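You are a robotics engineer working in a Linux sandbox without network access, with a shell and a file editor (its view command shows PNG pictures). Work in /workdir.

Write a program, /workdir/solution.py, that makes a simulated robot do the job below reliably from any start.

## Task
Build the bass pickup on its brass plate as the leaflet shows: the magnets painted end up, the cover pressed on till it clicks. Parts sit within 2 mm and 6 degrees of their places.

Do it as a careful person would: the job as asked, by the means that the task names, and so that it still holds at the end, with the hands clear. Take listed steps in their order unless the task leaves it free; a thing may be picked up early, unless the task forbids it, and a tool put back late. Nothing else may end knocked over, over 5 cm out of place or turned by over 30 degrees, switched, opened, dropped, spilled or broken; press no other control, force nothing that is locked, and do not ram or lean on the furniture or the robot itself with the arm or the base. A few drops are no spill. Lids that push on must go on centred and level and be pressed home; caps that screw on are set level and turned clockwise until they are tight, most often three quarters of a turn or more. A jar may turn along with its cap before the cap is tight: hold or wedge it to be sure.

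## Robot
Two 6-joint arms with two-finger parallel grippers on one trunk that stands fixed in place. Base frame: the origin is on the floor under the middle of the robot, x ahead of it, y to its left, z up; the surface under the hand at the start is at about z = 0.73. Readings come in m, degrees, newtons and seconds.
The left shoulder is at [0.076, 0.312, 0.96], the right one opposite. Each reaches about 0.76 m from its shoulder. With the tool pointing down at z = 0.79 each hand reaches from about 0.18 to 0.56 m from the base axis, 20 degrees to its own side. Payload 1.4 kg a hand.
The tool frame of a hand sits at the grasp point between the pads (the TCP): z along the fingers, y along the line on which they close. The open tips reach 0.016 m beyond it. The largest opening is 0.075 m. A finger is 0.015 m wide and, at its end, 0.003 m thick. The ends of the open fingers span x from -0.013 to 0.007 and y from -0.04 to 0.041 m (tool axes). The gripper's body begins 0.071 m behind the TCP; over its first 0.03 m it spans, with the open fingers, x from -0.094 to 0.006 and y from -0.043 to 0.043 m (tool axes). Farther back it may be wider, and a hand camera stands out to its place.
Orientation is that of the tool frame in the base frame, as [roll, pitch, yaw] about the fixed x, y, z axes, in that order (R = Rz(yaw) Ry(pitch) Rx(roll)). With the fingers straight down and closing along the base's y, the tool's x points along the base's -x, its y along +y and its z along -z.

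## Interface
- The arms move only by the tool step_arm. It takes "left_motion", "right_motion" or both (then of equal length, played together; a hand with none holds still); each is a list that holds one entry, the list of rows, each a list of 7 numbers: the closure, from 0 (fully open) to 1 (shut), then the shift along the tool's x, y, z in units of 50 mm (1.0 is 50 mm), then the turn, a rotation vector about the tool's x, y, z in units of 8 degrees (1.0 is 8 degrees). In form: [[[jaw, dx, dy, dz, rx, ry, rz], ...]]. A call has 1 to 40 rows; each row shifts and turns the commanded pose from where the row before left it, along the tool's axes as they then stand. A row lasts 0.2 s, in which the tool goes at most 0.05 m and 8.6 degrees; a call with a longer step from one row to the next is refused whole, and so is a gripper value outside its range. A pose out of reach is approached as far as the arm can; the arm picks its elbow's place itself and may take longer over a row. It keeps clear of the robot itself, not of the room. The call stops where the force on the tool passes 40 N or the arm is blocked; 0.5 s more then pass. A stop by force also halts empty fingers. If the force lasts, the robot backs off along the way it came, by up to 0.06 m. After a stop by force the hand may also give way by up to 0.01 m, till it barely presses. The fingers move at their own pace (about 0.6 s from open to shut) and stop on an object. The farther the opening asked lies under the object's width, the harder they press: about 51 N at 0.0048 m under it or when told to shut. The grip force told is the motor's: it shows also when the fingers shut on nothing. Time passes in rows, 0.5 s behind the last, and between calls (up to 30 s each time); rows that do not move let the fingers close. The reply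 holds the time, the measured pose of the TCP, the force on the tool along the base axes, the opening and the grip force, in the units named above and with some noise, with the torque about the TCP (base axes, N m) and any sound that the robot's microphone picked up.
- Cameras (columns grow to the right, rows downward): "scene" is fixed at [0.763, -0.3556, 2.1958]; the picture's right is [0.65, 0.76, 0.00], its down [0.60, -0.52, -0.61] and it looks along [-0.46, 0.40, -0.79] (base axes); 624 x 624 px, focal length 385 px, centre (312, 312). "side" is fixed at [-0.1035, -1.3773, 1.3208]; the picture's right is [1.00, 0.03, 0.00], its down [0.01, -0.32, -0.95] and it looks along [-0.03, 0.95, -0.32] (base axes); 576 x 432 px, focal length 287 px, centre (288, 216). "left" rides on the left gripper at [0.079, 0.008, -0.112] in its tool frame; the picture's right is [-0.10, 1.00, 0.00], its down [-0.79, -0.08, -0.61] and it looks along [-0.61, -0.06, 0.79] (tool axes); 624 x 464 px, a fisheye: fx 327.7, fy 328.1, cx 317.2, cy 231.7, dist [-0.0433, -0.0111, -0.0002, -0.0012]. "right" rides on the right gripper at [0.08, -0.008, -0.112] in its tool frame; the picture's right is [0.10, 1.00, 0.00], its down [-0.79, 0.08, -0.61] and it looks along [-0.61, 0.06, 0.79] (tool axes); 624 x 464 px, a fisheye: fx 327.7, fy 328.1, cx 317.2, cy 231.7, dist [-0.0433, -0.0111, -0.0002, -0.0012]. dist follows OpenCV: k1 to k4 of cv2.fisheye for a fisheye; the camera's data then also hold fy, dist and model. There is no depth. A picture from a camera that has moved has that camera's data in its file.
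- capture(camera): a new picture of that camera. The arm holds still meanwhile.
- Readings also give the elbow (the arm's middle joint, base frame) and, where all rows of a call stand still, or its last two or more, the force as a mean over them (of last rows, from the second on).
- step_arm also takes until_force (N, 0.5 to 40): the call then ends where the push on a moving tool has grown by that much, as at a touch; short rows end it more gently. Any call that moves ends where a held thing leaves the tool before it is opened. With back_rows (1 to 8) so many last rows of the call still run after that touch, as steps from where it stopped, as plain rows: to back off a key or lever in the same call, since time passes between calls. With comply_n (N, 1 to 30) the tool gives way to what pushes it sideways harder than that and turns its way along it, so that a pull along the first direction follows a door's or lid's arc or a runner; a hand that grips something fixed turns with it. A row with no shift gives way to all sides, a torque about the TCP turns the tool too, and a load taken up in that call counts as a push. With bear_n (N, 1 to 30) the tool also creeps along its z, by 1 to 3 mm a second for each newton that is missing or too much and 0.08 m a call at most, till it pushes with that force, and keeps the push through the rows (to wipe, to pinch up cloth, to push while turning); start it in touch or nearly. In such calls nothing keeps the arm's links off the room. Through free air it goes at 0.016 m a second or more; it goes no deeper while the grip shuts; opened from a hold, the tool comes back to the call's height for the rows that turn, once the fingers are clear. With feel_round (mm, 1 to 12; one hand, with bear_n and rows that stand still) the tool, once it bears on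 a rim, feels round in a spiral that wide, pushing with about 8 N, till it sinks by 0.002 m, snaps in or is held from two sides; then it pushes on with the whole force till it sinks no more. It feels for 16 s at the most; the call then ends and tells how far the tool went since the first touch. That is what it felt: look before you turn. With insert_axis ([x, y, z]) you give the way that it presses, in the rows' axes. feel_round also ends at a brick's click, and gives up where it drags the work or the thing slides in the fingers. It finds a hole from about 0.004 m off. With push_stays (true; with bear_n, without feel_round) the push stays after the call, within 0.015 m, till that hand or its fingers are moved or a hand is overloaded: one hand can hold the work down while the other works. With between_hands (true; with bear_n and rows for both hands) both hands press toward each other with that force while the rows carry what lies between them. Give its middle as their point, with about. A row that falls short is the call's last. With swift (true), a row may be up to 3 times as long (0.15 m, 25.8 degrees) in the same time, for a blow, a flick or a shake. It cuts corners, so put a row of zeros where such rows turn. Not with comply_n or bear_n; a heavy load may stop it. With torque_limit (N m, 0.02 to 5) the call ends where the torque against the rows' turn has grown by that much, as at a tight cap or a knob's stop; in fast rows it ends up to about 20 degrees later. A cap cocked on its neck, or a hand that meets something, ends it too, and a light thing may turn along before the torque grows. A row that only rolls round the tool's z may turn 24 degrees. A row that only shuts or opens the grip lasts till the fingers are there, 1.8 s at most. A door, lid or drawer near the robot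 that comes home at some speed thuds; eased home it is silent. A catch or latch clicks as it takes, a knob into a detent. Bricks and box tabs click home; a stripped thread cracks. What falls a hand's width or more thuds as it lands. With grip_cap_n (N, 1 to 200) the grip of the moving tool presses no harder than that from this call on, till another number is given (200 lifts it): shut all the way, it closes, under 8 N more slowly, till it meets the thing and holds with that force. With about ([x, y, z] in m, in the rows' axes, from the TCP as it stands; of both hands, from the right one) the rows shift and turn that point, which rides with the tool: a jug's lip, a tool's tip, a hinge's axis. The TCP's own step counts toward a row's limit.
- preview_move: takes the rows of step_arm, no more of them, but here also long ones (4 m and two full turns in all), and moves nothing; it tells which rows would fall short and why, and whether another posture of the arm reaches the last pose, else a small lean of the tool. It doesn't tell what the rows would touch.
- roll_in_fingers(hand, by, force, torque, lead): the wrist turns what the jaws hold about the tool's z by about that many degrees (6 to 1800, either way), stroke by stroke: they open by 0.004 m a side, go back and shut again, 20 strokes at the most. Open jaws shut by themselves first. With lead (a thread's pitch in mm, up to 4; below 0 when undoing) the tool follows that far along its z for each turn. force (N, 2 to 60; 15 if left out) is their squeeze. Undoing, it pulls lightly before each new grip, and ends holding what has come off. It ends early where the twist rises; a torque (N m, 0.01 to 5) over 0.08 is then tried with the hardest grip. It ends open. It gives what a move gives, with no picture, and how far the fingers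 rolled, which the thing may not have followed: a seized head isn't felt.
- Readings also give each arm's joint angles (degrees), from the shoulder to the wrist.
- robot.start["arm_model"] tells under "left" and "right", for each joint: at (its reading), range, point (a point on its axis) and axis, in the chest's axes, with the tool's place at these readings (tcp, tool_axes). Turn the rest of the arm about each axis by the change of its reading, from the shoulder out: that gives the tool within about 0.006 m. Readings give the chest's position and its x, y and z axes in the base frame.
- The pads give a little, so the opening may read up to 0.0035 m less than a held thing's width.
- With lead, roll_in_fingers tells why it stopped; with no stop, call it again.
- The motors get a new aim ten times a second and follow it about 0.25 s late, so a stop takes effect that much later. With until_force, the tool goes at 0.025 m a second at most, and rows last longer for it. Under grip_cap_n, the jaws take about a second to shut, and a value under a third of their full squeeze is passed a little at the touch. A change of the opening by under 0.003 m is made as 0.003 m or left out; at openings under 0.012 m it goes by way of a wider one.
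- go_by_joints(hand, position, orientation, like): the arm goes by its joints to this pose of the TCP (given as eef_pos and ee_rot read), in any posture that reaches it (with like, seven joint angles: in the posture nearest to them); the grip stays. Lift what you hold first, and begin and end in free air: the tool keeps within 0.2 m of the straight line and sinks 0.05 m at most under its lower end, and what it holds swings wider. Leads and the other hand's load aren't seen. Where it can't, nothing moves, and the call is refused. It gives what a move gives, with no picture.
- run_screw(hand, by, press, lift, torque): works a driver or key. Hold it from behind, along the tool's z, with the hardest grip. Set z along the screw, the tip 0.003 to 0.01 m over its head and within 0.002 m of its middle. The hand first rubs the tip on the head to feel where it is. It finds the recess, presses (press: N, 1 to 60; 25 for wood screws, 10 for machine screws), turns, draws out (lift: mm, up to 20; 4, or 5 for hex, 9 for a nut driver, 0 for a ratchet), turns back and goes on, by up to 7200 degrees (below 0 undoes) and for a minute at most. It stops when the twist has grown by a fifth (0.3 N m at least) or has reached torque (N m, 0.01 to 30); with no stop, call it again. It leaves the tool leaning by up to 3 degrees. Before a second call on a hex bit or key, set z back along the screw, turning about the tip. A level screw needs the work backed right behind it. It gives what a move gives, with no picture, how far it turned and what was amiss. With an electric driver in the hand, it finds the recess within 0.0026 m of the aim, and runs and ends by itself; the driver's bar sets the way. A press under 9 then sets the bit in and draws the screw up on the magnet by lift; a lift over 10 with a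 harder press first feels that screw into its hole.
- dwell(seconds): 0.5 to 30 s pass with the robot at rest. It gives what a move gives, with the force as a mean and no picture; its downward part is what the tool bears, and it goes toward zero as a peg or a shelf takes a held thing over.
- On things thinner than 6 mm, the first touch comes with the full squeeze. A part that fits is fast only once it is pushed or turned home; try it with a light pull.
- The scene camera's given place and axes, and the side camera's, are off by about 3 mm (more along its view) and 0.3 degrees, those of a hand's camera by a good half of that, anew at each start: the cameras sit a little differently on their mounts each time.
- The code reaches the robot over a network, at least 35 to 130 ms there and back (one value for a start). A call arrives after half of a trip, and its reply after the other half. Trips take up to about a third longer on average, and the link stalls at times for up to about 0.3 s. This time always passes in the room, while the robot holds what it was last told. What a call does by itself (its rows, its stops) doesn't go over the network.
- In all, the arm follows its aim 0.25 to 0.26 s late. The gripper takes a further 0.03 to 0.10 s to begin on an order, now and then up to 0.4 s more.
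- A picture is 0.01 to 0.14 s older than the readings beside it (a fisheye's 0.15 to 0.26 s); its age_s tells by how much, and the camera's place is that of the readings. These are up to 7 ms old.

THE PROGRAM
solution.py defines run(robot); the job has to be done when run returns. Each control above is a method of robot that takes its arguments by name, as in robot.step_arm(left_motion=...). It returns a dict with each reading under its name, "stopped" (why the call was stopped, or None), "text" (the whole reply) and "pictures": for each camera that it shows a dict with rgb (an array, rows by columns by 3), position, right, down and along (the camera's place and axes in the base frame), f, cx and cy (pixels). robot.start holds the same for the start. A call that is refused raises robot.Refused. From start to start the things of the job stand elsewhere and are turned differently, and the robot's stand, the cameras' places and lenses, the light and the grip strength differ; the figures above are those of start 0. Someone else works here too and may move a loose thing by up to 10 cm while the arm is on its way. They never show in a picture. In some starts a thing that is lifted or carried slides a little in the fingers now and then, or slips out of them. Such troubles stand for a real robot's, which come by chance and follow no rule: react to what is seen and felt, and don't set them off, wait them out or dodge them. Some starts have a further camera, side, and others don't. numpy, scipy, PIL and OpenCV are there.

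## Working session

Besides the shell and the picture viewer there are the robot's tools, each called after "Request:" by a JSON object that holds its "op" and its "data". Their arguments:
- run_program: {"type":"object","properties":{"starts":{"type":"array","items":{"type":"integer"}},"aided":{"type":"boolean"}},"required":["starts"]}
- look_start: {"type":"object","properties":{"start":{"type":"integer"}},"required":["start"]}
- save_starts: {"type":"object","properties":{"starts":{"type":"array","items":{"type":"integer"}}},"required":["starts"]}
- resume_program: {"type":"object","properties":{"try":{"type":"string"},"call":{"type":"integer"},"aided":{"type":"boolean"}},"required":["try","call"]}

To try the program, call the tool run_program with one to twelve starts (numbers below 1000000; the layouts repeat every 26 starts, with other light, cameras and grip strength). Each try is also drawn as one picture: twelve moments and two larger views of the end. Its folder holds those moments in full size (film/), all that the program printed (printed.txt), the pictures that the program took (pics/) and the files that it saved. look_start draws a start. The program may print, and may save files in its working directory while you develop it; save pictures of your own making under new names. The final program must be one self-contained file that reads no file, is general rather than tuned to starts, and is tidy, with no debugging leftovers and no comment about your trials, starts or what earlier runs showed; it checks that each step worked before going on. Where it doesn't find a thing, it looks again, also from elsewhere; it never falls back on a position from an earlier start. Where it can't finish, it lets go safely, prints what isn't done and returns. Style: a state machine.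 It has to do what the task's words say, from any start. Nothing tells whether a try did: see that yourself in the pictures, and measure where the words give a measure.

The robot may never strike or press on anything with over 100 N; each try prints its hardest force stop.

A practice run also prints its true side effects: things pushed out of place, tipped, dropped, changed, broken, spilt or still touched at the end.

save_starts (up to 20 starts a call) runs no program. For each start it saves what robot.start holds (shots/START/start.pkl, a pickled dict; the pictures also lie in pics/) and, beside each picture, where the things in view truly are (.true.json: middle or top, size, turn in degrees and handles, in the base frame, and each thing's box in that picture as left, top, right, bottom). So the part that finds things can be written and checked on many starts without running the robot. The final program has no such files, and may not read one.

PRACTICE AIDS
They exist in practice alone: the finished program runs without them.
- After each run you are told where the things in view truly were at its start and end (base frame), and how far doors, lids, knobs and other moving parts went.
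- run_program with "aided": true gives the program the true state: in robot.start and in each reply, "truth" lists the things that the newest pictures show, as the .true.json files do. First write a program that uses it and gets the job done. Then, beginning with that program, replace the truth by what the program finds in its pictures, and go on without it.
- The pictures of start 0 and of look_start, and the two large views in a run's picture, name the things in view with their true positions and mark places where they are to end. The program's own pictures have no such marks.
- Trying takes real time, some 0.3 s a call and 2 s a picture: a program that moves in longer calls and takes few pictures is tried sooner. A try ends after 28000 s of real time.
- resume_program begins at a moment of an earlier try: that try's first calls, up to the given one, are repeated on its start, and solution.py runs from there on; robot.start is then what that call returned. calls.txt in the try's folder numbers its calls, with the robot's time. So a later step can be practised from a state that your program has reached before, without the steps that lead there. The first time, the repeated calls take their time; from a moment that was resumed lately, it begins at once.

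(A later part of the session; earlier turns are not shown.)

View /tmp/p.png

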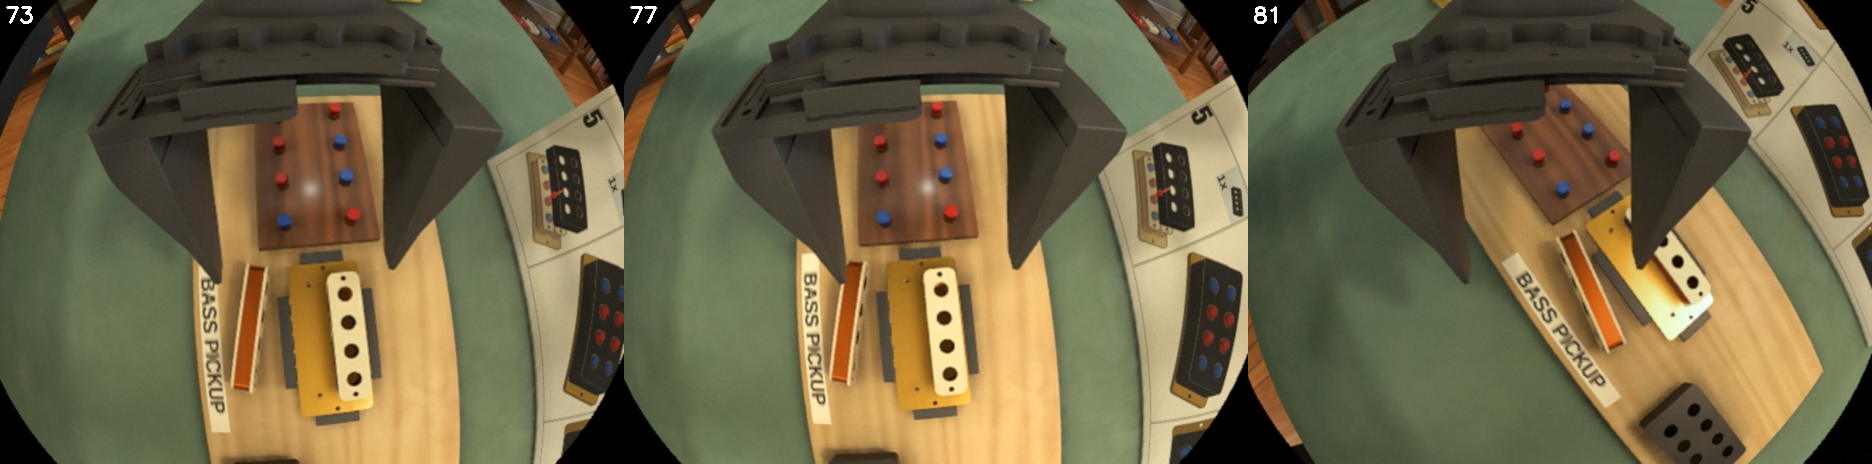

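```bash
cd /workdir && wc -l src/*.py && cat src/a_geometry.py src/b_vision.py
```

```text
  131 src/a_geometry.py
  197 src/b_vision.py
  146 src/c_search.py
  256 src/d_arm.py
  319 src/e_bench.py
  231 src/f_plan.py
  440 src/g_job.py
 1720 total
"""Builds the bass pickup as its leaflet shows.

The steps are: two coils onto the pins of the brass plate, four red magnets into
the inner holes, four blue ones into the outer holes, and the cover pressed on.

The arms' readings are off by degrees and millimetres, so every move that matters
is referred to a picture from the hand's own camera. Edge models of the kit board
and of the parts are fitted to each picture; that gives the true pose of the hand
and of the parts in the board's frame ("world": origin under the middle of the
plate's nest, y along the board toward the magnet rack, z up). Lengths are in
millimetres and angles in degrees unless a name says otherwise.
"""
import itertools

import cv2
import numpy as np
from numpy.linalg import inv, norm
from scipy.spatial.transform import Rotation

# The kit.
BOARD_TOP_IN_BASE = 739.0
TABLE = -9.0
BOARD_HALF = (94.9, 210.0)
PLATE_HALF, PLATE_TOP = (25.05, 54.1), 2.6
PIN_Y, PIN_TOP = 39.0, 8.0
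ROW_X, HOLE_YS = 11.25, (-28.5, -9.5, 9.5, 28.5)
RACK_X, RACK_Y, RACK_TOP = (-44.1, 44.1), (67.0, 195.3), 6.2
RACK_SLOTS = [(x, 83.0 + 32.0 * k) for x in (-24.0, 24.0) for k in range(4)]
MAGNET_RADIUS, PAINT_LENGTH = 4.6, 6.5
SIZES = {"plate": (50.1, 108.2, PLATE_TOP), "coil": (21.0, 86.0, 14.0), "cover": (49.0, 91.2, 16.0),
         "red": (9.5, 9.5, 19.5), "blue": (9.5, 9.5, 17.5)}
MAGNETS = ("red", "blue")
LEAFLET_LEAN = 18.0

# The gripper, in the tool frame. A finger's points are (x, distance behind its pad, z).
FULL_OPENING = 75.0
FINGER_FRONT = np.array([(5.8, 2.85, 16), (5.3, 5.2, 2), (7.9, 8.3, -19), (5.9, 21.7, -45)])
FINGER_BACK = np.array([(-3.5, 0, 16), (-16.9, 0, 3), (-28.4, 0.7, -10), (-50.6, 2.2, -35)])
FINGER_ROOT = np.array([(5, 26, -52), (3, 26, -72), (3, 0, -72), (-84, 0, -62), (-84, 26, -66)])
FINGER_END = np.array([(6.0, 0, 16.0), (-1.0, 0, 16.0)])
PAD_END = np.array([(6.0, 0, 17.0), (-7.5, 0, 17.0)])
PAD_BACK = np.array([PAD_END[1], (-20, 0, 3), *FINGER_BACK[2:]])
HAND_EDGES = np.array([(x, y * side, z) for side in np.linspace(-1, 1, 9) for x, y, z in (
    (-94, 43, -71), (6, 43, -71), (-94, 48, -112), (62, 30, -96), (102, 30, -122), (-90, 45, -210), (0, 45, -210))])
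GRIP_POINT = np.array([0, 0, 14.0])
JOINT_STIFFNESS = np.array([80, 80, 80, 10, 10, 10])  # N m per radian

X, Y, Z = np.eye(3)


class Setback(Exception):
    """A step didn't work."""


def turn(axis, degrees):
    """The rotation matrix about a unit axis."""
    x, y, z = axis
    k = np.array([[0, -z, y], [z, 0, -x], [-y, x, 0.0]])
    angle = np.radians(degrees)
    return np.eye(3) + np.sin(angle) * k + (1 - np.cos(angle)) * k @ k


def frame(position=(0, 0, 0), rotation=None):
    pose = np.eye(4)
    pose[:3, 3] = position
    if rotation is not None:
        pose[:3, :3] = rotation
    return pose


def flat(x, y, z, yaw=0.0):
    return frame((x, y, z), turn(Z, yaw))


def place(pose, points):
    return np.asarray(points, float) @ pose[:3, :3].T + pose[:3, 3]


def raised(pose, height):
    return frame((0, 0, height)) @ pose


def from_rotvec(degrees):
    angle = norm(degrees)
    return turn(np.asarray(degrees) / angle, angle) if angle > 1e-12 else np.eye(3)


def to_rotvec(rotation):
    return np.degrees(Rotation.from_matrix(rotation).as_rotvec())


def turned_about(pose, point, rotation):
    return frame(point, rotation) @ frame(-np.asarray(point)) @ pose


def difference(a, b):
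    """The shift and the turn about its own origin that take pose b to pose a."""
    return np.r_[a[:3, 3] - b[:3, 3], to_rotvec(a[:3, :3] @ b[:3, :3].T)]


def displaced(pose, change):
    return frame(pose[:3, 3] + change[:3], from_rotvec(change[3:]) @ pose[:3, :3])


def yaw_of(pose):
    return np.degrees(np.arctan2(-pose[0, 1], pose[1, 1]))


def tilt_of(pose):
    return np.degrees(np.arccos(np.clip(pose[2, 2], -1, 1)))


def wrapped(angle, period=360.0):
    return (angle + period / 2) % period - period / 2


def hand_axes(yaw, pitch=0.0, roll=0.0):
    """Fingers down. With yaw 0 the camera is on the robot's side; a positive pitch lowers it."""
    return turn(Z, yaw) @ turn(X, roll) @ turn(Y, -pitch) @ np.diag([-1.0, 1.0, -1.0])


def both_fingers(points, opening):
    """A finger's points in the tool frame, once for each finger."""
    one = np.asarray(points, float) + (0, opening / 2, 0)
    return one, one * (1, -1, 1)


def box_corners(xs, ys, zs):
    return np.array(list(itertools.product(xs, ys, zs)), float)


# Edge models. A row is: point (3), direction (3), colour weights (3), drop, weight.
# The thing lies left of the direction, and is higher than its surroundings in the
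# weighted colour (all weights zero: any contrast). Where a side face shows, the
# outline lies lower by the drop.
GREY = np.array([0.4, 0.45, 0.15])
REDNESS = np.array([1.0, 0.0, 0.0])
PALENESS = np.array([0.0, 0.3, 0.7])
WOODINESS = np.array([1.3, -1.3, 0.0])
WALNUT = np.array([0.0, -1.2, 0.9])
PAINTS = {"red": np.array([0.8, -1.3, 0.0]), "blue": np.array([-1.0, 0.0, 1.1])}
ANY = np.zeros(3)


def line(a, b, colour, count, drop=0.0, weight=1.0):
    a, b = np.asarray(a, float), np.asarray(b, float)
    points = a + np.outer((np.arange(count) + 0.5) / count, b - a)
    return np.hstack([points, np.tile(np.r_[(b - a) / norm(b - a), colour, drop, weight], (count, 1))])


def rectangle(xs, ys, z, colour, counts, margin=1.5, drop=0.0, weight=1.0, without=None):
    (x0, x1), (y0, y1), m = sorted(xs), sorted(ys), margin
    sides = {"-y": ((x0 + m, y0), (x1 - m, y0)), "+x": ((x1, y0 + m), (x1, y1 - m)),
             "+y": ((x1 - m, y1), (x0 + m, y1)), "-x": ((x0, y1 - m), (x0, y0 + m))}
    return np.vstack([line((*a, z), (*b, z), colour, counts[name[1] == "x"], drop, weight)
                      for name, (a, b) in sides.items() if name != without])


def circle(x, y, z, radius, colour, count, drop=0.0, weight=1.0):
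    angles = (np.arange(count) + 0.5) * 2 * np.pi / count
    c, s, zero = np.cos(angles), np.sin(angles), np.zeros(count)
    return np.hstack([np.c_[x + radius * c, y + radius * s, z + zero, -s, c, zero],
                      np.tile(np.r_[colour, drop, weight], (count, 1))])


def centred(half):
    return (-half[0], half[0]), (-half[1], half[1])


BOARD_OUTLINE = rectangle(*centred(BOARD_HALF), -4.0, WOODINESS, (24, 50), 4)
BOARD_EDGES = np.vstack(
    [rectangle(*centred(BOARD_HALF), -0.9, REDNESS, (30, 70), 4, weight=0.6),
     rectangle((-90.1, -76.05), (-65.05, 65.05), 0.0, PALENESS, (4, 30)),
     rectangle(RACK_X, RACK_Y, RACK_TOP, WALNUT, (20, 30), 3, drop=RACK_TOP, weight=0.7)]
    + [rectangle((26 * s, 33.4 * s), (-32.65, 32.65), 1.9, -REDNESS, (3, 24), drop=1.9, without=side)
       for s, side in ((1, "-x"), (-1, "+x"))]
    + [rectangle((-15.25, 15.25), (55 * s, 62.45 * s), 1.9, -REDNESS, (14, 3), drop=1.9, without=side)
       for s, side in ((1, "-y"), (-1, "+y"))])

# A part's frame has its origin in the middle of its top face and y along its length.
PART_EDGES = {
    "plate": np.vstack([rectangle(*centred(PLATE_HALF), 0, REDNESS, (14, 30), 10)]
                       + [circle(0, y, 0, 1.4, -REDNESS, 10) for y in (-50.5, 50.5)]),
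    "coil": np.vstack([rectangle(*centred((10.5, 43.0)), 0, PALENESS, (6, 24), 5, drop=0.6, weight=0.5)]
                      + [circle(0, y, 0, 5.0, -GREY, 18) for y in HOLE_YS]
                      + [circle(0, y, 0, 1.7, -GREY, 10) for y in (-PIN_Y, PIN_Y)]),
    "cover": np.vstack([rectangle(*centred((24.5, 45.65)), 0, -GREY, (16, 30), 5, drop=16.0)]
                       + [circle(x, y, 0, 5.3, ANY, 14, weight=0.8) for x in (-ROW_X, ROW_X) for y in HOLE_YS]),
    **{colour: circle(0, 0, 0, MAGNET_RADIUS, paint, 28, drop=PAINT_LENGTH) for colour, paint in PAINTS.items()}}
MAGNET_RIM = circle(0, 0, 0, MAGNET_RADIUS - 0.2, ANY, 16)[:, :3]


def finger_edges(opening):
    chain = np.vstack([FINGER_FRONT[::-1], FINGER_END[:1], FINGER_BACK])
    one, other = both_fingers(chain, opening)
    counts = (12, 10, 10, 2, 4, 8, 8, 8)
    return np.vstack([line(one[i], one[i + 1], -GREY, n) for i, n in enumerate(counts)]
                     + [line(other[i + 1], other[i], -GREY, n) for i, n in enumerate(counts)])


class Fit:
    """A model's pose, how many of its edge points show, and how many of them the picture bears out."""

    def __init__(self, pose, shown, met):
        self.pose, self.shown, self.met = pose, shown, met
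        self.share = met / max(shown, 1)


class View:
    """A picture from a hand camera. pose is the camera's pose in the frame that the models are given in."""

    def __init__(self, picture, pose):
        self.rgb = cv2.GaussianBlur(picture["rgb"].astype(np.float32), (0, 0), 0.7)
        self.focal = np.array([picture["f"], picture["fy"]])
        self.centre = np.array([picture["cx"], picture["cy"]]) - 0.5
        self.distortion = picture["dist"]
        self.pose = pose
        self.located = self.misses_board = False
        height, width = self.rgb.shape[:2]
        self.blind = np.ones((height, width), np.uint8)
        cv2.circle(self.blind, (width // 2, height // 2), int(self.focal[0]), 0, -1)
        cv2.rectangle(self.blind, (0, 0), (width - 1, height - 1), 1, 7)

    def pixels(self, points):
        local = (points - self.pose[:3, 3]) @ self.pose[:3, :3]
        off_axis = np.hypot(local[..., 0], local[..., 1]) + 1e-9
        angle = np.minimum(np.arctan2(off_axis, local[..., 2]), 1.4)
        k, a2 = self.distortion, angle * angle
        bent = angle * (1 + a2 * (k[0] + a2 * (k[1] + a2 * (k[2] + a2 * k[3]))))
        return local[..., :2] * (bent / off_axis)[..., None] * self.focal + self.centre

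    def ray(self, pixel):
        spot = np.array([[(pixel - self.centre) / self.focal]])
        ray = np.r_[cv2.fisheye.undistortPoints(spot, np.eye(3), np.array(self.distortion)).ravel(), 1]
        return self.pose[:3, :3] @ ray / norm(ray)

    def point_at(self, pixel, z):
        """The point at this height that shows at a pixel."""
        ray = self.ray(pixel)
        return self.pose[:3, 3] + ray * (z - self.pose[2, 3]) / min(ray[2], -0.01)

    def cover_up(self, mask, points, margin):
        """Marks in the mask what the hull of these points hides."""
        between = np.vstack([points + t * (points[:, None] - points) for t in (0.25, 0.5, 1.0)]).reshape(-1, 3)
        hull = cv2.convexHull(np.round(self.pixels(between)).astype(np.int32))
        cv2.fillConvexPoly(mask, hull, 1)
        cv2.polylines(mask, [hull], True, 1, 2 * margin)

    def hide_gripper(self, tool, opening):
        tip = np.vstack([FINGER_FRONT[:3], FINGER_END, FINGER_BACK[:3]])
        root = np.vstack([FINGER_FRONT[2:], FINGER_BACK[2:], FINGER_ROOT])
        body = box_corners((-94, 3), (-48, 48), (-70, -112))
        for points in (*both_fingers(tip, opening), *both_fingers(root, opening), body):
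            self.cover_up(self.blind, place(tool, points), 2)

    @staticmethod
    def is_clear(mask, pixels):
        columns = np.clip(np.round(pixels[..., 0]).astype(int), 0, mask.shape[1] - 1)
        rows = np.clip(np.round(pixels[..., 1]).astype(int), 0, mask.shape[0] - 1)
        return mask[rows, columns] == 0

    def colours(self, pixels):
        pixels = pixels.astype(np.float32)
        return cv2.remap(self.rgb, pixels[..., 0], pixels[..., 1], cv2.INTER_CUBIC)

    def plan(self, xs, ys, z, mask=None):
        """The picture laid on a level plane: colours and visibility, indexed by x and then y."""
        grid = np.stack(np.meshgrid(xs, ys, [z], indexing="ij"), -1)[:, :, 0]
        pixels = self.pixels(grid)
        return np.maximum(self.colours(pixels), 1), self.is_clear(self.blind if mask is None else mask, pixels)

    def find_edges(self, pose, edges, reach, mask):
        """Seeks each edge point across its edge, up to reach pixels away."""
        eye = place(inv(pose), self.pose[:3, 3])
        local = edges[:, :3].copy()
        facing = (eye[0] - local[:, 0]) * edges[:, 4] - (eye[1] - local[:, 1]) * edges[:, 3] > 0
        local[:, 2] -= facing * edges[:, 9]
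        points = place(pose, local)
        pixels = self.pixels(points)
        along = self.pixels(points + 0.1 * edges[:, 3:6] @ pose[:3, :3].T) - pixels
        normals = np.c_[-along[:, 1], along[:, 0]] / (norm(along, axis=1)[:, None] + 1e-9)
        step = 0.5 if reach < 9 else 1.0
        offsets = np.arange(-reach - 3 * step, reach + 3.1 * step, step)
        profile = self.colours(pixels[:, None] + offsets[:, None] * normals[:, None])
        change = profile[:, :-2] - profile[:, 2:]
        slope = np.where(edges[:, 6:9].any(1)[:, None], np.einsum("nsc,nc->ns", change, edges[:, 6:9]),
                         np.abs(change @ GREY))
        offsets = offsets[1:-1]
        peak = (slope[:, 1:-1] >= slope[:, :-2]) & (slope[:, 1:-1] > slope[:, 2:])
        merit = np.where(peak, slope[:, 1:-1], 0) * np.exp(-0.5 * (offsets[1:-1] / reach) ** 2)
        rows, best = np.arange(len(edges)), merit.argmax(1) + 1
        before, top, after = slope[rows, best - 1], slope[rows, best], slope[rows, best + 1]
        offset = offsets[best] + step / 2 * np.clip((before - after) / np.minimum(before - 2 * top + after, -1e-6), -1, 1)
        found = pixels + normals * offset[:, None]
        shown = self.is_clear(mask, pixels)
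        usable = shown & self.is_clear(mask, found) & (merit.max(1) > 2.0)
        return local, found, normals, usable * np.clip(top / 10, 0, 1) * edges[:, 10], shown

    def fit(self, pose, edges, reaches, spread, mask=None, pivot=None):
        """Moves a model onto the picture's edges.

        spread tells how far the given pose may be off: along and about the axes of the
        frame pivot (by default the model's own). The fit also allows for bright areas
        spreading into dark ones by a fraction of a pixel.
        """
        mask = self.blind if mask is None else mask
        pivot = pose if pivot is None else pivot
        within = inv(pivot) @ pose
        stiffness = np.diag(1 / np.r_[spread, 0.25] ** 2)
        bright = np.sign(edges[:, 6:9].sum(1)) * (np.abs(edges[:, 6:9].sum(1)) > 0.7)
        change = np.zeros(7)
        for reach in reaches:
            local, found, normals, weights, shown = self.find_edges(pose, edges, reach, mask)
            for scale in (reach / 2, reach / 4, reach / 6, reach / 6):
                points = place(pose, local)
                pixels = self.pixels(points)
                misses = ((pixels - found) * normals).sum(1) + bright * change[6]
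                slopes = np.stack([((self.pixels(points + 0.01 * axis) - pixels) * normals).sum(1)
                                   for axis in np.eye(3)], 1) / 0.01
                arms = points - place(pivot, change[:3])
                jacobian = np.c_[slopes @ pivot[:3, :3], np.radians(np.cross(arms, slopes)) @ pivot[:3, :3], bright]
                trust = weights ** 2 / (1 + (misses / max(scale, 0.4)) ** 2) ** 2 / max(reach / 4, 0.5) ** 2
                change -= np.linalg.solve((jacobian.T * trust) @ jacobian + stiffness,
                                          (jacobian.T * trust) @ misses + stiffness @ change)
                pose = pivot @ frame(change[:3], from_rotvec(change[3:6])) @ within
        return Fit(pose, int(shown.sum()), int(((weights > 0) & (np.abs(misses) < 0.7)).sum()))
```

```bash
cd /workdir && cat src/c_search.py src/d_arm.py
```

```text
CLOSE_VIEW = 230.0


def find_board(view):
    """Seeks the wooden board on the green table, in a view whose pose is given in the base frame."""
    step = 5.0
    xs, ys = np.arange(200, 850, step), np.arange(-600, 600, step)
    colours, seen = view.plan(xs, ys, BOARD_TOP_IN_BASE)
    wood = (colours[..., 0] - colours[..., 1]) / (colours[..., 0] + colours[..., 1])
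    wood = (np.clip(wood - 0.04, -0.07, 0.07) * seen).astype(np.float32)
    offsets = np.stack(np.meshgrid(*[np.arange(-270, 271, step)] * 2, indexing="ij"), -1)
    guesses = []
    for yaw in range(-24, 25, 6):
        outside = (np.abs(offsets @ turn(Z, yaw)[:2, :2]) - BOARD_HALF).max(-1)
        match = cv2.filter2D(wood, -1, np.select([outside < 0, outside < 35], [1, -1.5]).astype(np.float32),
                             borderType=cv2.BORDER_CONSTANT)
        i, j = np.unravel_index(match.argmax(), match.shape)
        guesses.append((match[i, j], xs[i], ys[j], yaw))
    _, x, y, yaw = max(guesses)
    for shift in ((0, 0), (0, 25), (0, -25), (20, 0), (-20, 0)):
        pose = flat(x + shift[0], y + shift[1], BOARD_TOP_IN_BASE, yaw)
        pose = view.fit(pose, BOARD_OUTLINE, (40, 30, 20, 12, 8), (20, 20, 20, 6, 6, 6), pivot=view.pose).pose
        fit = view.fit(pose, BOARD_EDGES, (6, 4, 3, 2), (10, 10, 10, 3, 3, 3))
        if fit.share > 0.75 and fit.met > 200:
            return fit
    return None


def likely_places(view, kind, mask):
    """Where the picture, seen from above, has a coil's dark holes or a cover's dark body."""
    step = 2.0
    xs, ys = np.arange(-260, 240, step), np.arange(-380, 380, step)
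    colours, seen = view.plan(xs, ys, 10.0, mask)
    seen = seen.astype(np.float32)
    light = colours @ GREY
    light = ((light / np.median(light[seen > 0]) / 2 if kind == "coil" else np.log(light)) * seen).astype(np.float32)
    offsets = np.stack(np.meshgrid(*[np.arange(-64, 65, step)] * 2, indexing="ij"), -1)
    best, best_yaw = np.zeros(seen.shape), np.zeros(seen.shape)
    for yaw in range(-90, 90, 6):
        local = offsets @ turn(Z, yaw)[:2, :2]
        outside = (np.abs(local) - np.array(SIZES[kind][:2]) / 2).max(-1)
        if kind == "coil":
            from_hole = np.min([norm(local - (0, y), axis=-1) for y in HOLE_YS], 0)
            bright, dark = (outside < -1) & (from_hole > 6), from_hole < 4
        else:
            bright, dark = (outside > 4) & (outside < 14), outside < 0
        contrast = 0
        for sign, area in ((1, bright), (-1, dark)):
            kernel = (area / area.sum()).astype(np.float32)
            share = cv2.filter2D(seen, -1, kernel, borderType=cv2.BORDER_CONSTANT)
            mean = cv2.filter2D(light, -1, kernel, borderType=cv2.BORDER_CONSTANT) / np.maximum(share, 0.1)
            contrast = contrast + np.where(share > 0.6, sign * mean, -9)
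        best_yaw[contrast > best] = yaw
        best = np.maximum(best, contrast)
    peaks = np.argwhere((best > 0.15) & (best == cv2.dilate(best, np.ones((21, 21)))))
    return [flat(xs[i], ys[j], 10.0, best_yaw[i, j]) for i, j in sorted(peaks, key=lambda p: -best[tuple(p)])[:4]]


def fit_roughly_known(view, kind, guess, mask):
    """Fits a coil or cover that may lie on the board or the table, or lean on an edge or on another thing."""
    eye, edges, half = view.pose[:3, 3], PART_EDGES[kind], SIZES[kind][2] / 2
    seen_at = half if kind == "cover" else 2 * half
    height = seen_at + TABLE * np.clip((np.abs(guess[:2, 3]) - BOARD_HALF).max() / 25, 0, 1)
    distance, fits = norm(guess[:3, 3] - eye), []
    wide, rise = float(np.clip(2000 / distance, 5, 14)), 2.0 if distance < CLOSE_VIEW + 30 else 0.25
    for lift, lean in itertools.product((0, 8) if rise > 1 else (0,), (0, 25, -25) if kind == "coil" else (0, 12, -12)):
        point = eye + (guess[:3, 3] - eye) * (eye[2] - height - lift) / (eye[2] - guess[2, 3])
        pose = frame(point, turn(Z, yaw_of(guess)) @ turn(Y, lean)) @ frame((0, 0, 2 * half - seen_at))
        if kind == "cover":
            pose = view.fit(pose, edges[edges[:, 9] > 0], (wide, wide, 4), (8, 8, 0.3, 0.5, 0.5, 8), mask).pose
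        pose = view.fit(pose, edges, (wide, 4), (5, 5, 0.04 * wide, 2, 2, 5), mask).pose
        fits.append(view.fit(pose, edges, (3, 2, 2), (3, 3, rise, 3, 3, 3), mask))
    return max(fits, key=lambda fit: fit.met - 0.1 * tilt_of(fit.pose) - 0.3 * fit.pose[2, 3])


def painted(colours):
    """Which of these colours are those of the magnets' paints."""
    red, green, blue = np.moveaxis(colours, -1, 0)
    return {"red": (red > 60) & (red > 1.85 * green) & (blue > 0.45 * green),
            "blue": (blue > 30) & (blue > green) & (blue > 0.92 * red)}


class Patch:
    """A patch of paint in a picture, to be compared with drawings of a magnet."""

    def __init__(self, view, kind, area, mask):
        self.view, self.kind = view, kind
        self.middle = np.argwhere(area).mean(0)[::-1]
        self.point = view.point_at(self.middle, 15)
        self.corner = left, top = np.maximum(self.middle.astype(int) - 55, 0)
        window = np.s_[top:top + 110, left:left + 110]
        self.area, self.seen, colours = area[window], mask[window] == 0, view.rgb[window]
        blue, greyness = colours[..., 2], colours[..., 2] / (colours[..., 0] + 5)
        steel = np.minimum((greyness - np.median(greyness[self.seen])) / 0.1 - 1, (blue / blue[self.seen].mean() - 1) * 4)
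        self.steel = np.clip(steel, -1, 1) * self.seen * ~np.any(list(painted(colours).values()), 0)

    def meets(self, other):
        """The point that shows in both patches, or None."""
        eyes = np.array([patch.view.pose[:3, 3] for patch in (self, other)])
        rays = np.array([patch.view.ray(patch.middle) for patch in (self, other)])
        if other.kind != self.kind or rays[0] @ rays[1] > np.cos(np.radians(15)):
            return None
        points = eyes + rays * np.linalg.lstsq(rays.T * (1, -1), eyes[1] - eyes[0], rcond=None)[0][:, None]
        return points.mean(0) if norm(points[0] - points[1]) < 3 and TABLE < points[0, 2] < 40 else None

    def compare(self, magnet):
        """How well a magnet accounts for the patch, and by what level shift it would do so better.

        A toppled magnet's steel mirrors the ceiling and shows light grey; an upright one's mirrors the ground.
        """
        end, length = magnet.painted_end, SIZES[self.kind][2]
        band = min(PAINT_LENGTH, length - SIZES["coil"][2]) if magnet.seat else PAINT_LENGTH
        rims = self.view.pixels(place(end, MAGNET_RIM - np.outer((0, band, length), Z)[:, None]))
        rims = np.round((rims - self.corner) * 16).astype(np.int32)
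        drawing = np.zeros(self.area.shape, np.uint8)
        for piece in (2, 1) if place(inv(end), self.view.pose[:3, 3])[2] > -band else (1, 2):
            cv2.fillConvexPoly(drawing, cv2.convexHull(np.vstack(rims[piece - 1:piece + 1])), piece, shift=4)
        paint = (drawing == 1) & self.seen
        if not paint.any():
            return 0.0, np.zeros(3)
        steel = self.steel[drawing == 2].sum() / self.area.sum() * magnet.toppled
        drawn_at, z = np.argwhere(paint).mean(0)[::-1] + self.corner, end[2, 3]
        return ((paint & self.area).sum() / (paint | self.area).sum() + 0.15 * steel,
                self.view.point_at(self.middle, z) - self.view.point_at(drawn_at, z))


def paint_patches(view, kind, mask):
    """The patches of a paint, on or near the board, that are about as large as a magnet's end."""
    _, labels, stats, middles = cv2.connectedComponentsWithStats((painted(view.rgb)[kind] & (mask == 0)).astype(np.uint8))
    for label in np.flatnonzero(stats[1:, cv2.CC_STAT_AREA] > 30) + 1:
        area, point = labels == label, view.point_at(middles[label], 15)
        distance, colour = norm(point - view.pose[:3, 3]), np.median(view.rgb[area], 0)
        vivid, near = colour @ PAINTS[kind] > 0.25 * colour.max(), (np.abs(point[:2]) - BOARD_HALF).max() < 60
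        if vivid and near and distance < 300 and 25 < area.sum() * (distance / view.focal[0]) ** 2 < 220:
            yield Patch(view, kind, area, mask)


def leaflet_foot(view, mask):
    """The x of the leaflet's lower edge, or None where it doesn't show."""
    xs = np.arange(BOARD_HALF[0] + 15, 380, 2.0)
    colours, seen = view.plan(xs, np.arange(-160, 160, 4.0), TABLE, mask)
    paper = cv2.erode((seen & (colours[..., 0] > colours[..., 1])).astype(np.uint8), np.ones((31, 11)))
    feet = xs[paper.argmax(0)[paper.any(0)]] - 30
    return np.percentile(feet, 15) if len(feet) > 12 else None


def rows_through(poses, pace):
    """Poses that lead from the first of these through the others, by so many millimetres or degrees a row."""
    rows = []
    for start, end in zip(poses, poses[1:]):
        change = difference(end, start)
        count = int(max(norm(change[:3]) / pace, norm(change[3:]) / min(pace, 7.5))) + 1
        rows += [displaced(start, change * (i + 1) / count) for i in range(count)]
    return rows


def gap_to_leaflet(points, foot):
    return foot + (points[:, 2] - TABLE) * np.tan(np.radians(LEAFLET_LEAN)) - points[:, 0]


class Kinematics:
    """The arm's six turning joints, from the model in the start readings."""

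    JOINTS = [0, 1, 3, 4, 5, 6]

    def __init__(self, start, side):
        model = start["arm_model"][side]
        chest = frame(np.array(start["chest position"]) * 1000, np.array(start["chest axes"]).T)
        self.rest = np.array(model["at"])[self.JOINTS]
        self.low, self.high = np.array(model["range"])[self.JOINTS].T
        self.points = place(chest, np.array(model["point"])[self.JOINTS] * 1000)
        axes = np.array(model["axis"])[self.JOINTS] @ chest[:3, :3].T
        self.axes = axes / norm(axes, axis=1)[:, None]
        self.tool = chest @ frame(np.array(model["tcp"]) * 1000, from_rotvec(to_rotvec(np.array(model["tool_axes"]).T)))

    def forward(self, joints):
        """The tool's pose, and how it shifts and turns for a degree of each joint."""
        rotation, shift = np.eye(3), np.zeros(3)
        points, axes = np.empty((6, 3)), np.empty((6, 3))
        for i in range(6):
            points[i], axes[i] = rotation @ self.points[i] + shift, rotation @ self.axes[i]
            rotation = rotation @ turn(self.axes[i], joints[i] - self.rest[i])
            shift = points[i] - rotation @ self.points[i]
        pose = frame(shift, rotation) @ self.tool
        return pose, np.vstack([np.radians(np.cross(axes, pose[:3, 3] - points)).T, axes.T])

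    def solve(self, pose, joints=None):
        """The joints that come nearest to a pose, and by how much they miss it."""
        if joints is None:
            outward, way = pose[:2, 3] - self.points[0, :2], np.sign(self.axes[0, 2])
            bearing = np.degrees(np.arctan2(outward[1], outward[0]))
            roll = np.clip(wrapped(bearing - yaw_of(pose)), -110, 110)
            joints = np.array([way * bearing, 50, 70, 50, 90, way * roll])
        scale = np.array([1, 1, 1, 3.5, 3.5, 3.5])
        for _ in range(20):
            reached, jacobian = self.forward(joints)
            miss, jacobian = difference(pose, reached) * scale, jacobian * scale[:, None]
            if norm(miss) < 0.05:
                break
            step = jacobian.T @ np.linalg.solve(jacobian @ jacobian.T + 0.003 * np.eye(6), miss)
            joints = np.clip(joints + step * min(1, 25 / np.abs(step).max()), self.low, self.high)
        return joints, norm(miss)

    def slack(self, joints):
        """Degrees left to the nearest joint limit; the straight elbow counts as nearer."""
        return min((joints - self.low).min(), (self.high - joints).min(), (joints[2] - 32) / 2)


class ReadingError:
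    """Learns from pictures how far the tool truly is from its reading (a Gaussian process over postures)."""

    def __init__(self, kinematics):
        self.kinematics = kinematics
        self.postures, self.traits, self.errors = [], [], []
        self.covariance = np.zeros((0, 0))
        self.weights = np.zeros(0)

    def traits_of(self, joints):
        pose, jacobian = self.kinematics.forward(joints)
        shifts, turns, zero = jacobian[:3], jacobian[3:], np.zeros((3, 6))
        frames = np.hstack([np.eye(3), pose[:3, :3]])
        return np.block([[1.5 * shifts, 1.0 * shifts, zero, frames * (20, 20, 8, 6, 6, 6), zero],
                         [1.5 * turns, zero, 2.0 * turns, zero, frames * (0.5, 0.5, 4, 1, 1, 1)]])

    def kinship(self, joints, traits):
        gaps = ((np.array(self.postures) - joints) ** 2).sum(1)
        local = np.exp(-gaps / (2 * 60 ** 2)) + 0.05 * np.exp(-gaps / (2 * 12 ** 2))
        return traits @ np.vstack(self.traits).T + np.kron(local, np.diag([9, 9, 9, 0.3, 0.3, 0.3]))

    def learn(self, joints, error, doubt):
        traits = self.traits_of(joints)
        self.postures.append(joints)
        self.traits.append(traits)
        self.errors.append(error)
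        rows = self.kinship(joints, traits)
        rows[:, -6:] += np.diag(np.array([1, 1, 1, 0.3, 0.3, 0.3]) * doubt) ** 2
        self.covariance = np.vstack([np.hstack([self.covariance, rows[:, :-6].T]), rows])
        if len(self.errors) > 70:
            del self.postures[0], self.traits[0], self.errors[0]
            self.covariance = self.covariance[6:, 6:]
        self.weights = np.linalg.solve(self.covariance, np.concatenate(self.errors))

    def at(self, joints):
        return self.kinship(joints, self.traits_of(joints)) @ self.weights if self.errors else np.zeros(6)


class Arm:
    """Moves one hand. reading and aim are poses as the robot reads them; all others are true poses in the world.

    The joints are soft and sticky, so the tool stops short of its aim. That lead of the aim repeats
    well if the tool always comes by the same path, which is what descend and note_lead are for.
    """

    def __init__(self, robot, side):
        self.robot, self.side = robot, side
        self.outward = 1 if side == "left" else -1
        self.kinematics = Kinematics(robot.start, side)
        self.start_afresh(np.eye(4))
        self.load, self.load_in_hand = None, None
        self.heard_click = False
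        self.take_readings(robot.start)
        self.aim, self.leads = self.reading, []
        self.closure = 0.0
        self.mount = inv(self.reading) @ self.camera_pose(robot.start["pictures"][side])

    def start_afresh(self, world):
        """Takes this as the world's pose in the base frame, and forgets what was learnt about the readings."""
        self.world, self.error = world, ReadingError(self.kinematics)
        self.last_miss, self.last_fit = np.zeros(6), (np.zeros(6), 1.0)

    @staticmethod
    def camera_pose(picture):
        axes = np.array([picture["right"], picture["down"], picture["along"]]).T
        return frame(np.array(picture["position"]) * 1000, from_rotvec(to_rotvec(axes)))

    def take_readings(self, reply):
        self.reading = frame(np.array(reply[self.side + "_eef_pos"]) * 1000,
                             Rotation.from_euler("xyz", reply[self.side + "_ee_rot"], degrees=True).as_matrix())
        self.joints = np.array(reply[self.side + "_joint angles"])[Kinematics.JOINTS]
        self.opening = reply[self.side + "_opening"] * 1000
        self.force = np.array(reply[self.side + "_force"])
        sounds = " ".join(line for line in reply["text"].splitlines() if "heard" in line)
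        self.heard_click |= "snap" in sounds or "click" in sounds

    @property
    def pose(self):
        return inv(self.world) @ displaced(self.reading, self.error.at(self.joints) + self.last_miss)

    def saw_itself_at(self, pose, doubt):
        error = difference(self.world @ pose, self.reading)
        self.error.learn(self.joints, error, doubt)
        self.last_miss = error - self.error.at(self.joints)

    def reading_for(self, pose):
        """What the robot will read when the tool truly is at this pose."""
        true, joints = self.world @ pose, self.joints
        near = norm(true[:3, 3] - self.reading[:3, 3]) < 60 and norm(difference(true, self.reading)[3:]) < 25
        for _ in range(2):
            joints = self.kinematics.solve(displaced(true, -self.error.at(joints)), joints if near else None)[0]
        return displaced(true, -self.error.at(joints) - self.last_miss * near)

    def slack(self, pose, heights=(0,)):
        """The least slack of the joints at these heights above a pose; 0 where it is out of reach."""
        true = self.world @ pose
        joints, miss = self.kinematics.solve(true)
        reading, least = displaced(true, -self.error.at(joints)), np.inf
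        for height in heights:
            if miss < 60:
                joints, miss = self.kinematics.solve(raised(reading, height), joints)
            if miss > 0.5:
                return 0.0
            least = min(least, self.kinematics.slack(joints) + height / 15)
        return least

    def play(self, aims, **options):
        """Runs through these commanded poses, a row each."""
        for first in range(0, len(aims), 40):
            rows, commanded = [], self.aim
            for aim in aims[first:first + 40]:
                step = inv(commanded) @ aim
                row = np.round(np.r_[step[:3, 3] / 50, to_rotvec(step[:3, :3]) / 8], 3)
                commanded = commanded @ frame(row[:3] * 50, from_rotvec(row[3:] * 8))
                rows.append([float(self.closure)] + row.tolist())
            reply = self.robot.step_arm(**{self.side + "_motion": [rows]}, **options)
            self.take_readings(reply)
            if reply["stopped"] or "out of reach" in reply["text"]:
                self.aim, self.leads = self.reading, []
                raise Setback(reply["stopped"] or "a pose was out of reach")
            self.aim = commanded

    def aim_at(self, *aims, pace):
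        self.play(rows_through([self.aim, *aims], pace))

    def swing_to(self, aim, leaflet=np.inf):
        """Goes the way that the joints would, without dipping between the two ends or nearing the leaflet."""
        lead, self.leads = difference(self.aim, self.reading), []
        if norm(lead[:3]) > 12 or norm(lead[3:]) > 3.5:
            self.aim = self.reading
        points = np.vstack([HAND_EDGES, *both_fingers(PAD_END, self.opening)])
        if self.load:
            points = np.vstack([points, place(self.load_in_hand, self.load.outline)])
        start, end = self.kinematics.solve(self.aim, self.joints)[0], self.kinematics.solve(aim)[0]
        steps = max(norm(aim[:3, 3] - self.aim[:3, 3]) / 30, np.abs(end - start).max() / 6)
        count = int(steps * (1.5 if self.load else 1)) + 2
        shares = np.linspace(0, 1, count + 1)
        poses, lows, gaps = [], [], []
        for joints in start + np.outer(shares, end - start):
            poses.append(self.kinematics.forward(joints)[0])
            true = place(inv(self.world) @ displaced(poses[-1], self.error.at(joints)), points)
            lows.append(true[:, 2].min())
            gaps.append(min(gap_to_leaflet(true, leaflet).min(), 30))
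        lifts = lows[0] + shares * (lows[-1] - lows[0]) - lows
        retreats = np.maximum(gaps[0] + shares * (gaps[-1] - gaps[0]) - gaps, 0)
        way = [frame((-retreat, 0, lift)) @ pose for pose, lift, retreat in zip(poses, lifts, retreats)]
        self.aim_at(*way[1:-1], aim, pace=40)

    def go(self, pose, pace):
        """Moves by as much as a pose is away. Friction or a touch may keep the tool short of it."""
        self.aim_at(displaced(self.aim, difference(self.reading_for(pose), self.reading)), pace=pace)

    def note_lead(self):
        self.leads = self.leads[-2:] + [difference(self.aim, self.reading)]

    def aim_for(self, pose, force=None):
        """The aim with which a descent ends at this pose, and with which the fingertips then push by this force."""
        aim = displaced(self.reading_for(pose), np.mean(self.leads or [difference(self.aim, self.reading)], 0))
        if force is None:
            return aim
        joints = self.kinematics.solve(aim, self.joints)[0]
        jacobian, force = self.kinematics.forward(joints)[1], self.world[:3, :3] @ force
        torques = np.degrees(force @ jacobian[:3]) + np.cross(aim[:3, :3] @ GRIP_POINT, force) @ jacobian[3:]
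        return self.kinematics.forward(joints + np.degrees(torques / 1000 / JOINT_STIFFNESS))[0]

    def descend(self, pose, height, aside=0.0):
        """Goes up and round to this height over a pose, coming across from the robot's side, and straight down to it."""
        aim = self.aim_for(pose)
        over, across = raised(aim, height), np.cross(Z, aim[:3, 3] - self.kinematics.points[0])
        beside = frame(-8 * self.outward * across / norm(across) - aside * X) @ over
        clear = raised(self.aim, max(over[2, 3] + 6 - self.aim[2, 3], 0))
        self.play(rows_through([self.aim, clear, raised(beside, 10), beside, over, over], 9) + rows_through([over, aim], 3))

    def set_opening(self, opening, **options):
        self.closure = round(1 - opening / FULL_OPENING, 3)
        self.play([self.aim], **options)

    def grips(self, part):
        return any(-3.5 < self.opening - width < 1.5 for width in part.size[:1 + part.toppled])

    def picture(self):
        self.take_readings(self.robot.dwell(seconds=0.5))
        return self.robot.capture(camera=self.side)["pictures"][self.side]

    def calibrate_camera(self):
        """Finds from the fingers' outlines how the camera sits on the hand."""
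        view = View(self.picture(), self.mount)
        fit = view.fit(np.eye(4), finger_edges(self.opening), (8, 5, 3, 2, 2), (3, 3, 3, 0.02, 0.02, 0.02))
        if fit.share > 0.6:
            self.mount = inv(fit.pose) @ self.mount
        return fit.share > 0.6
```

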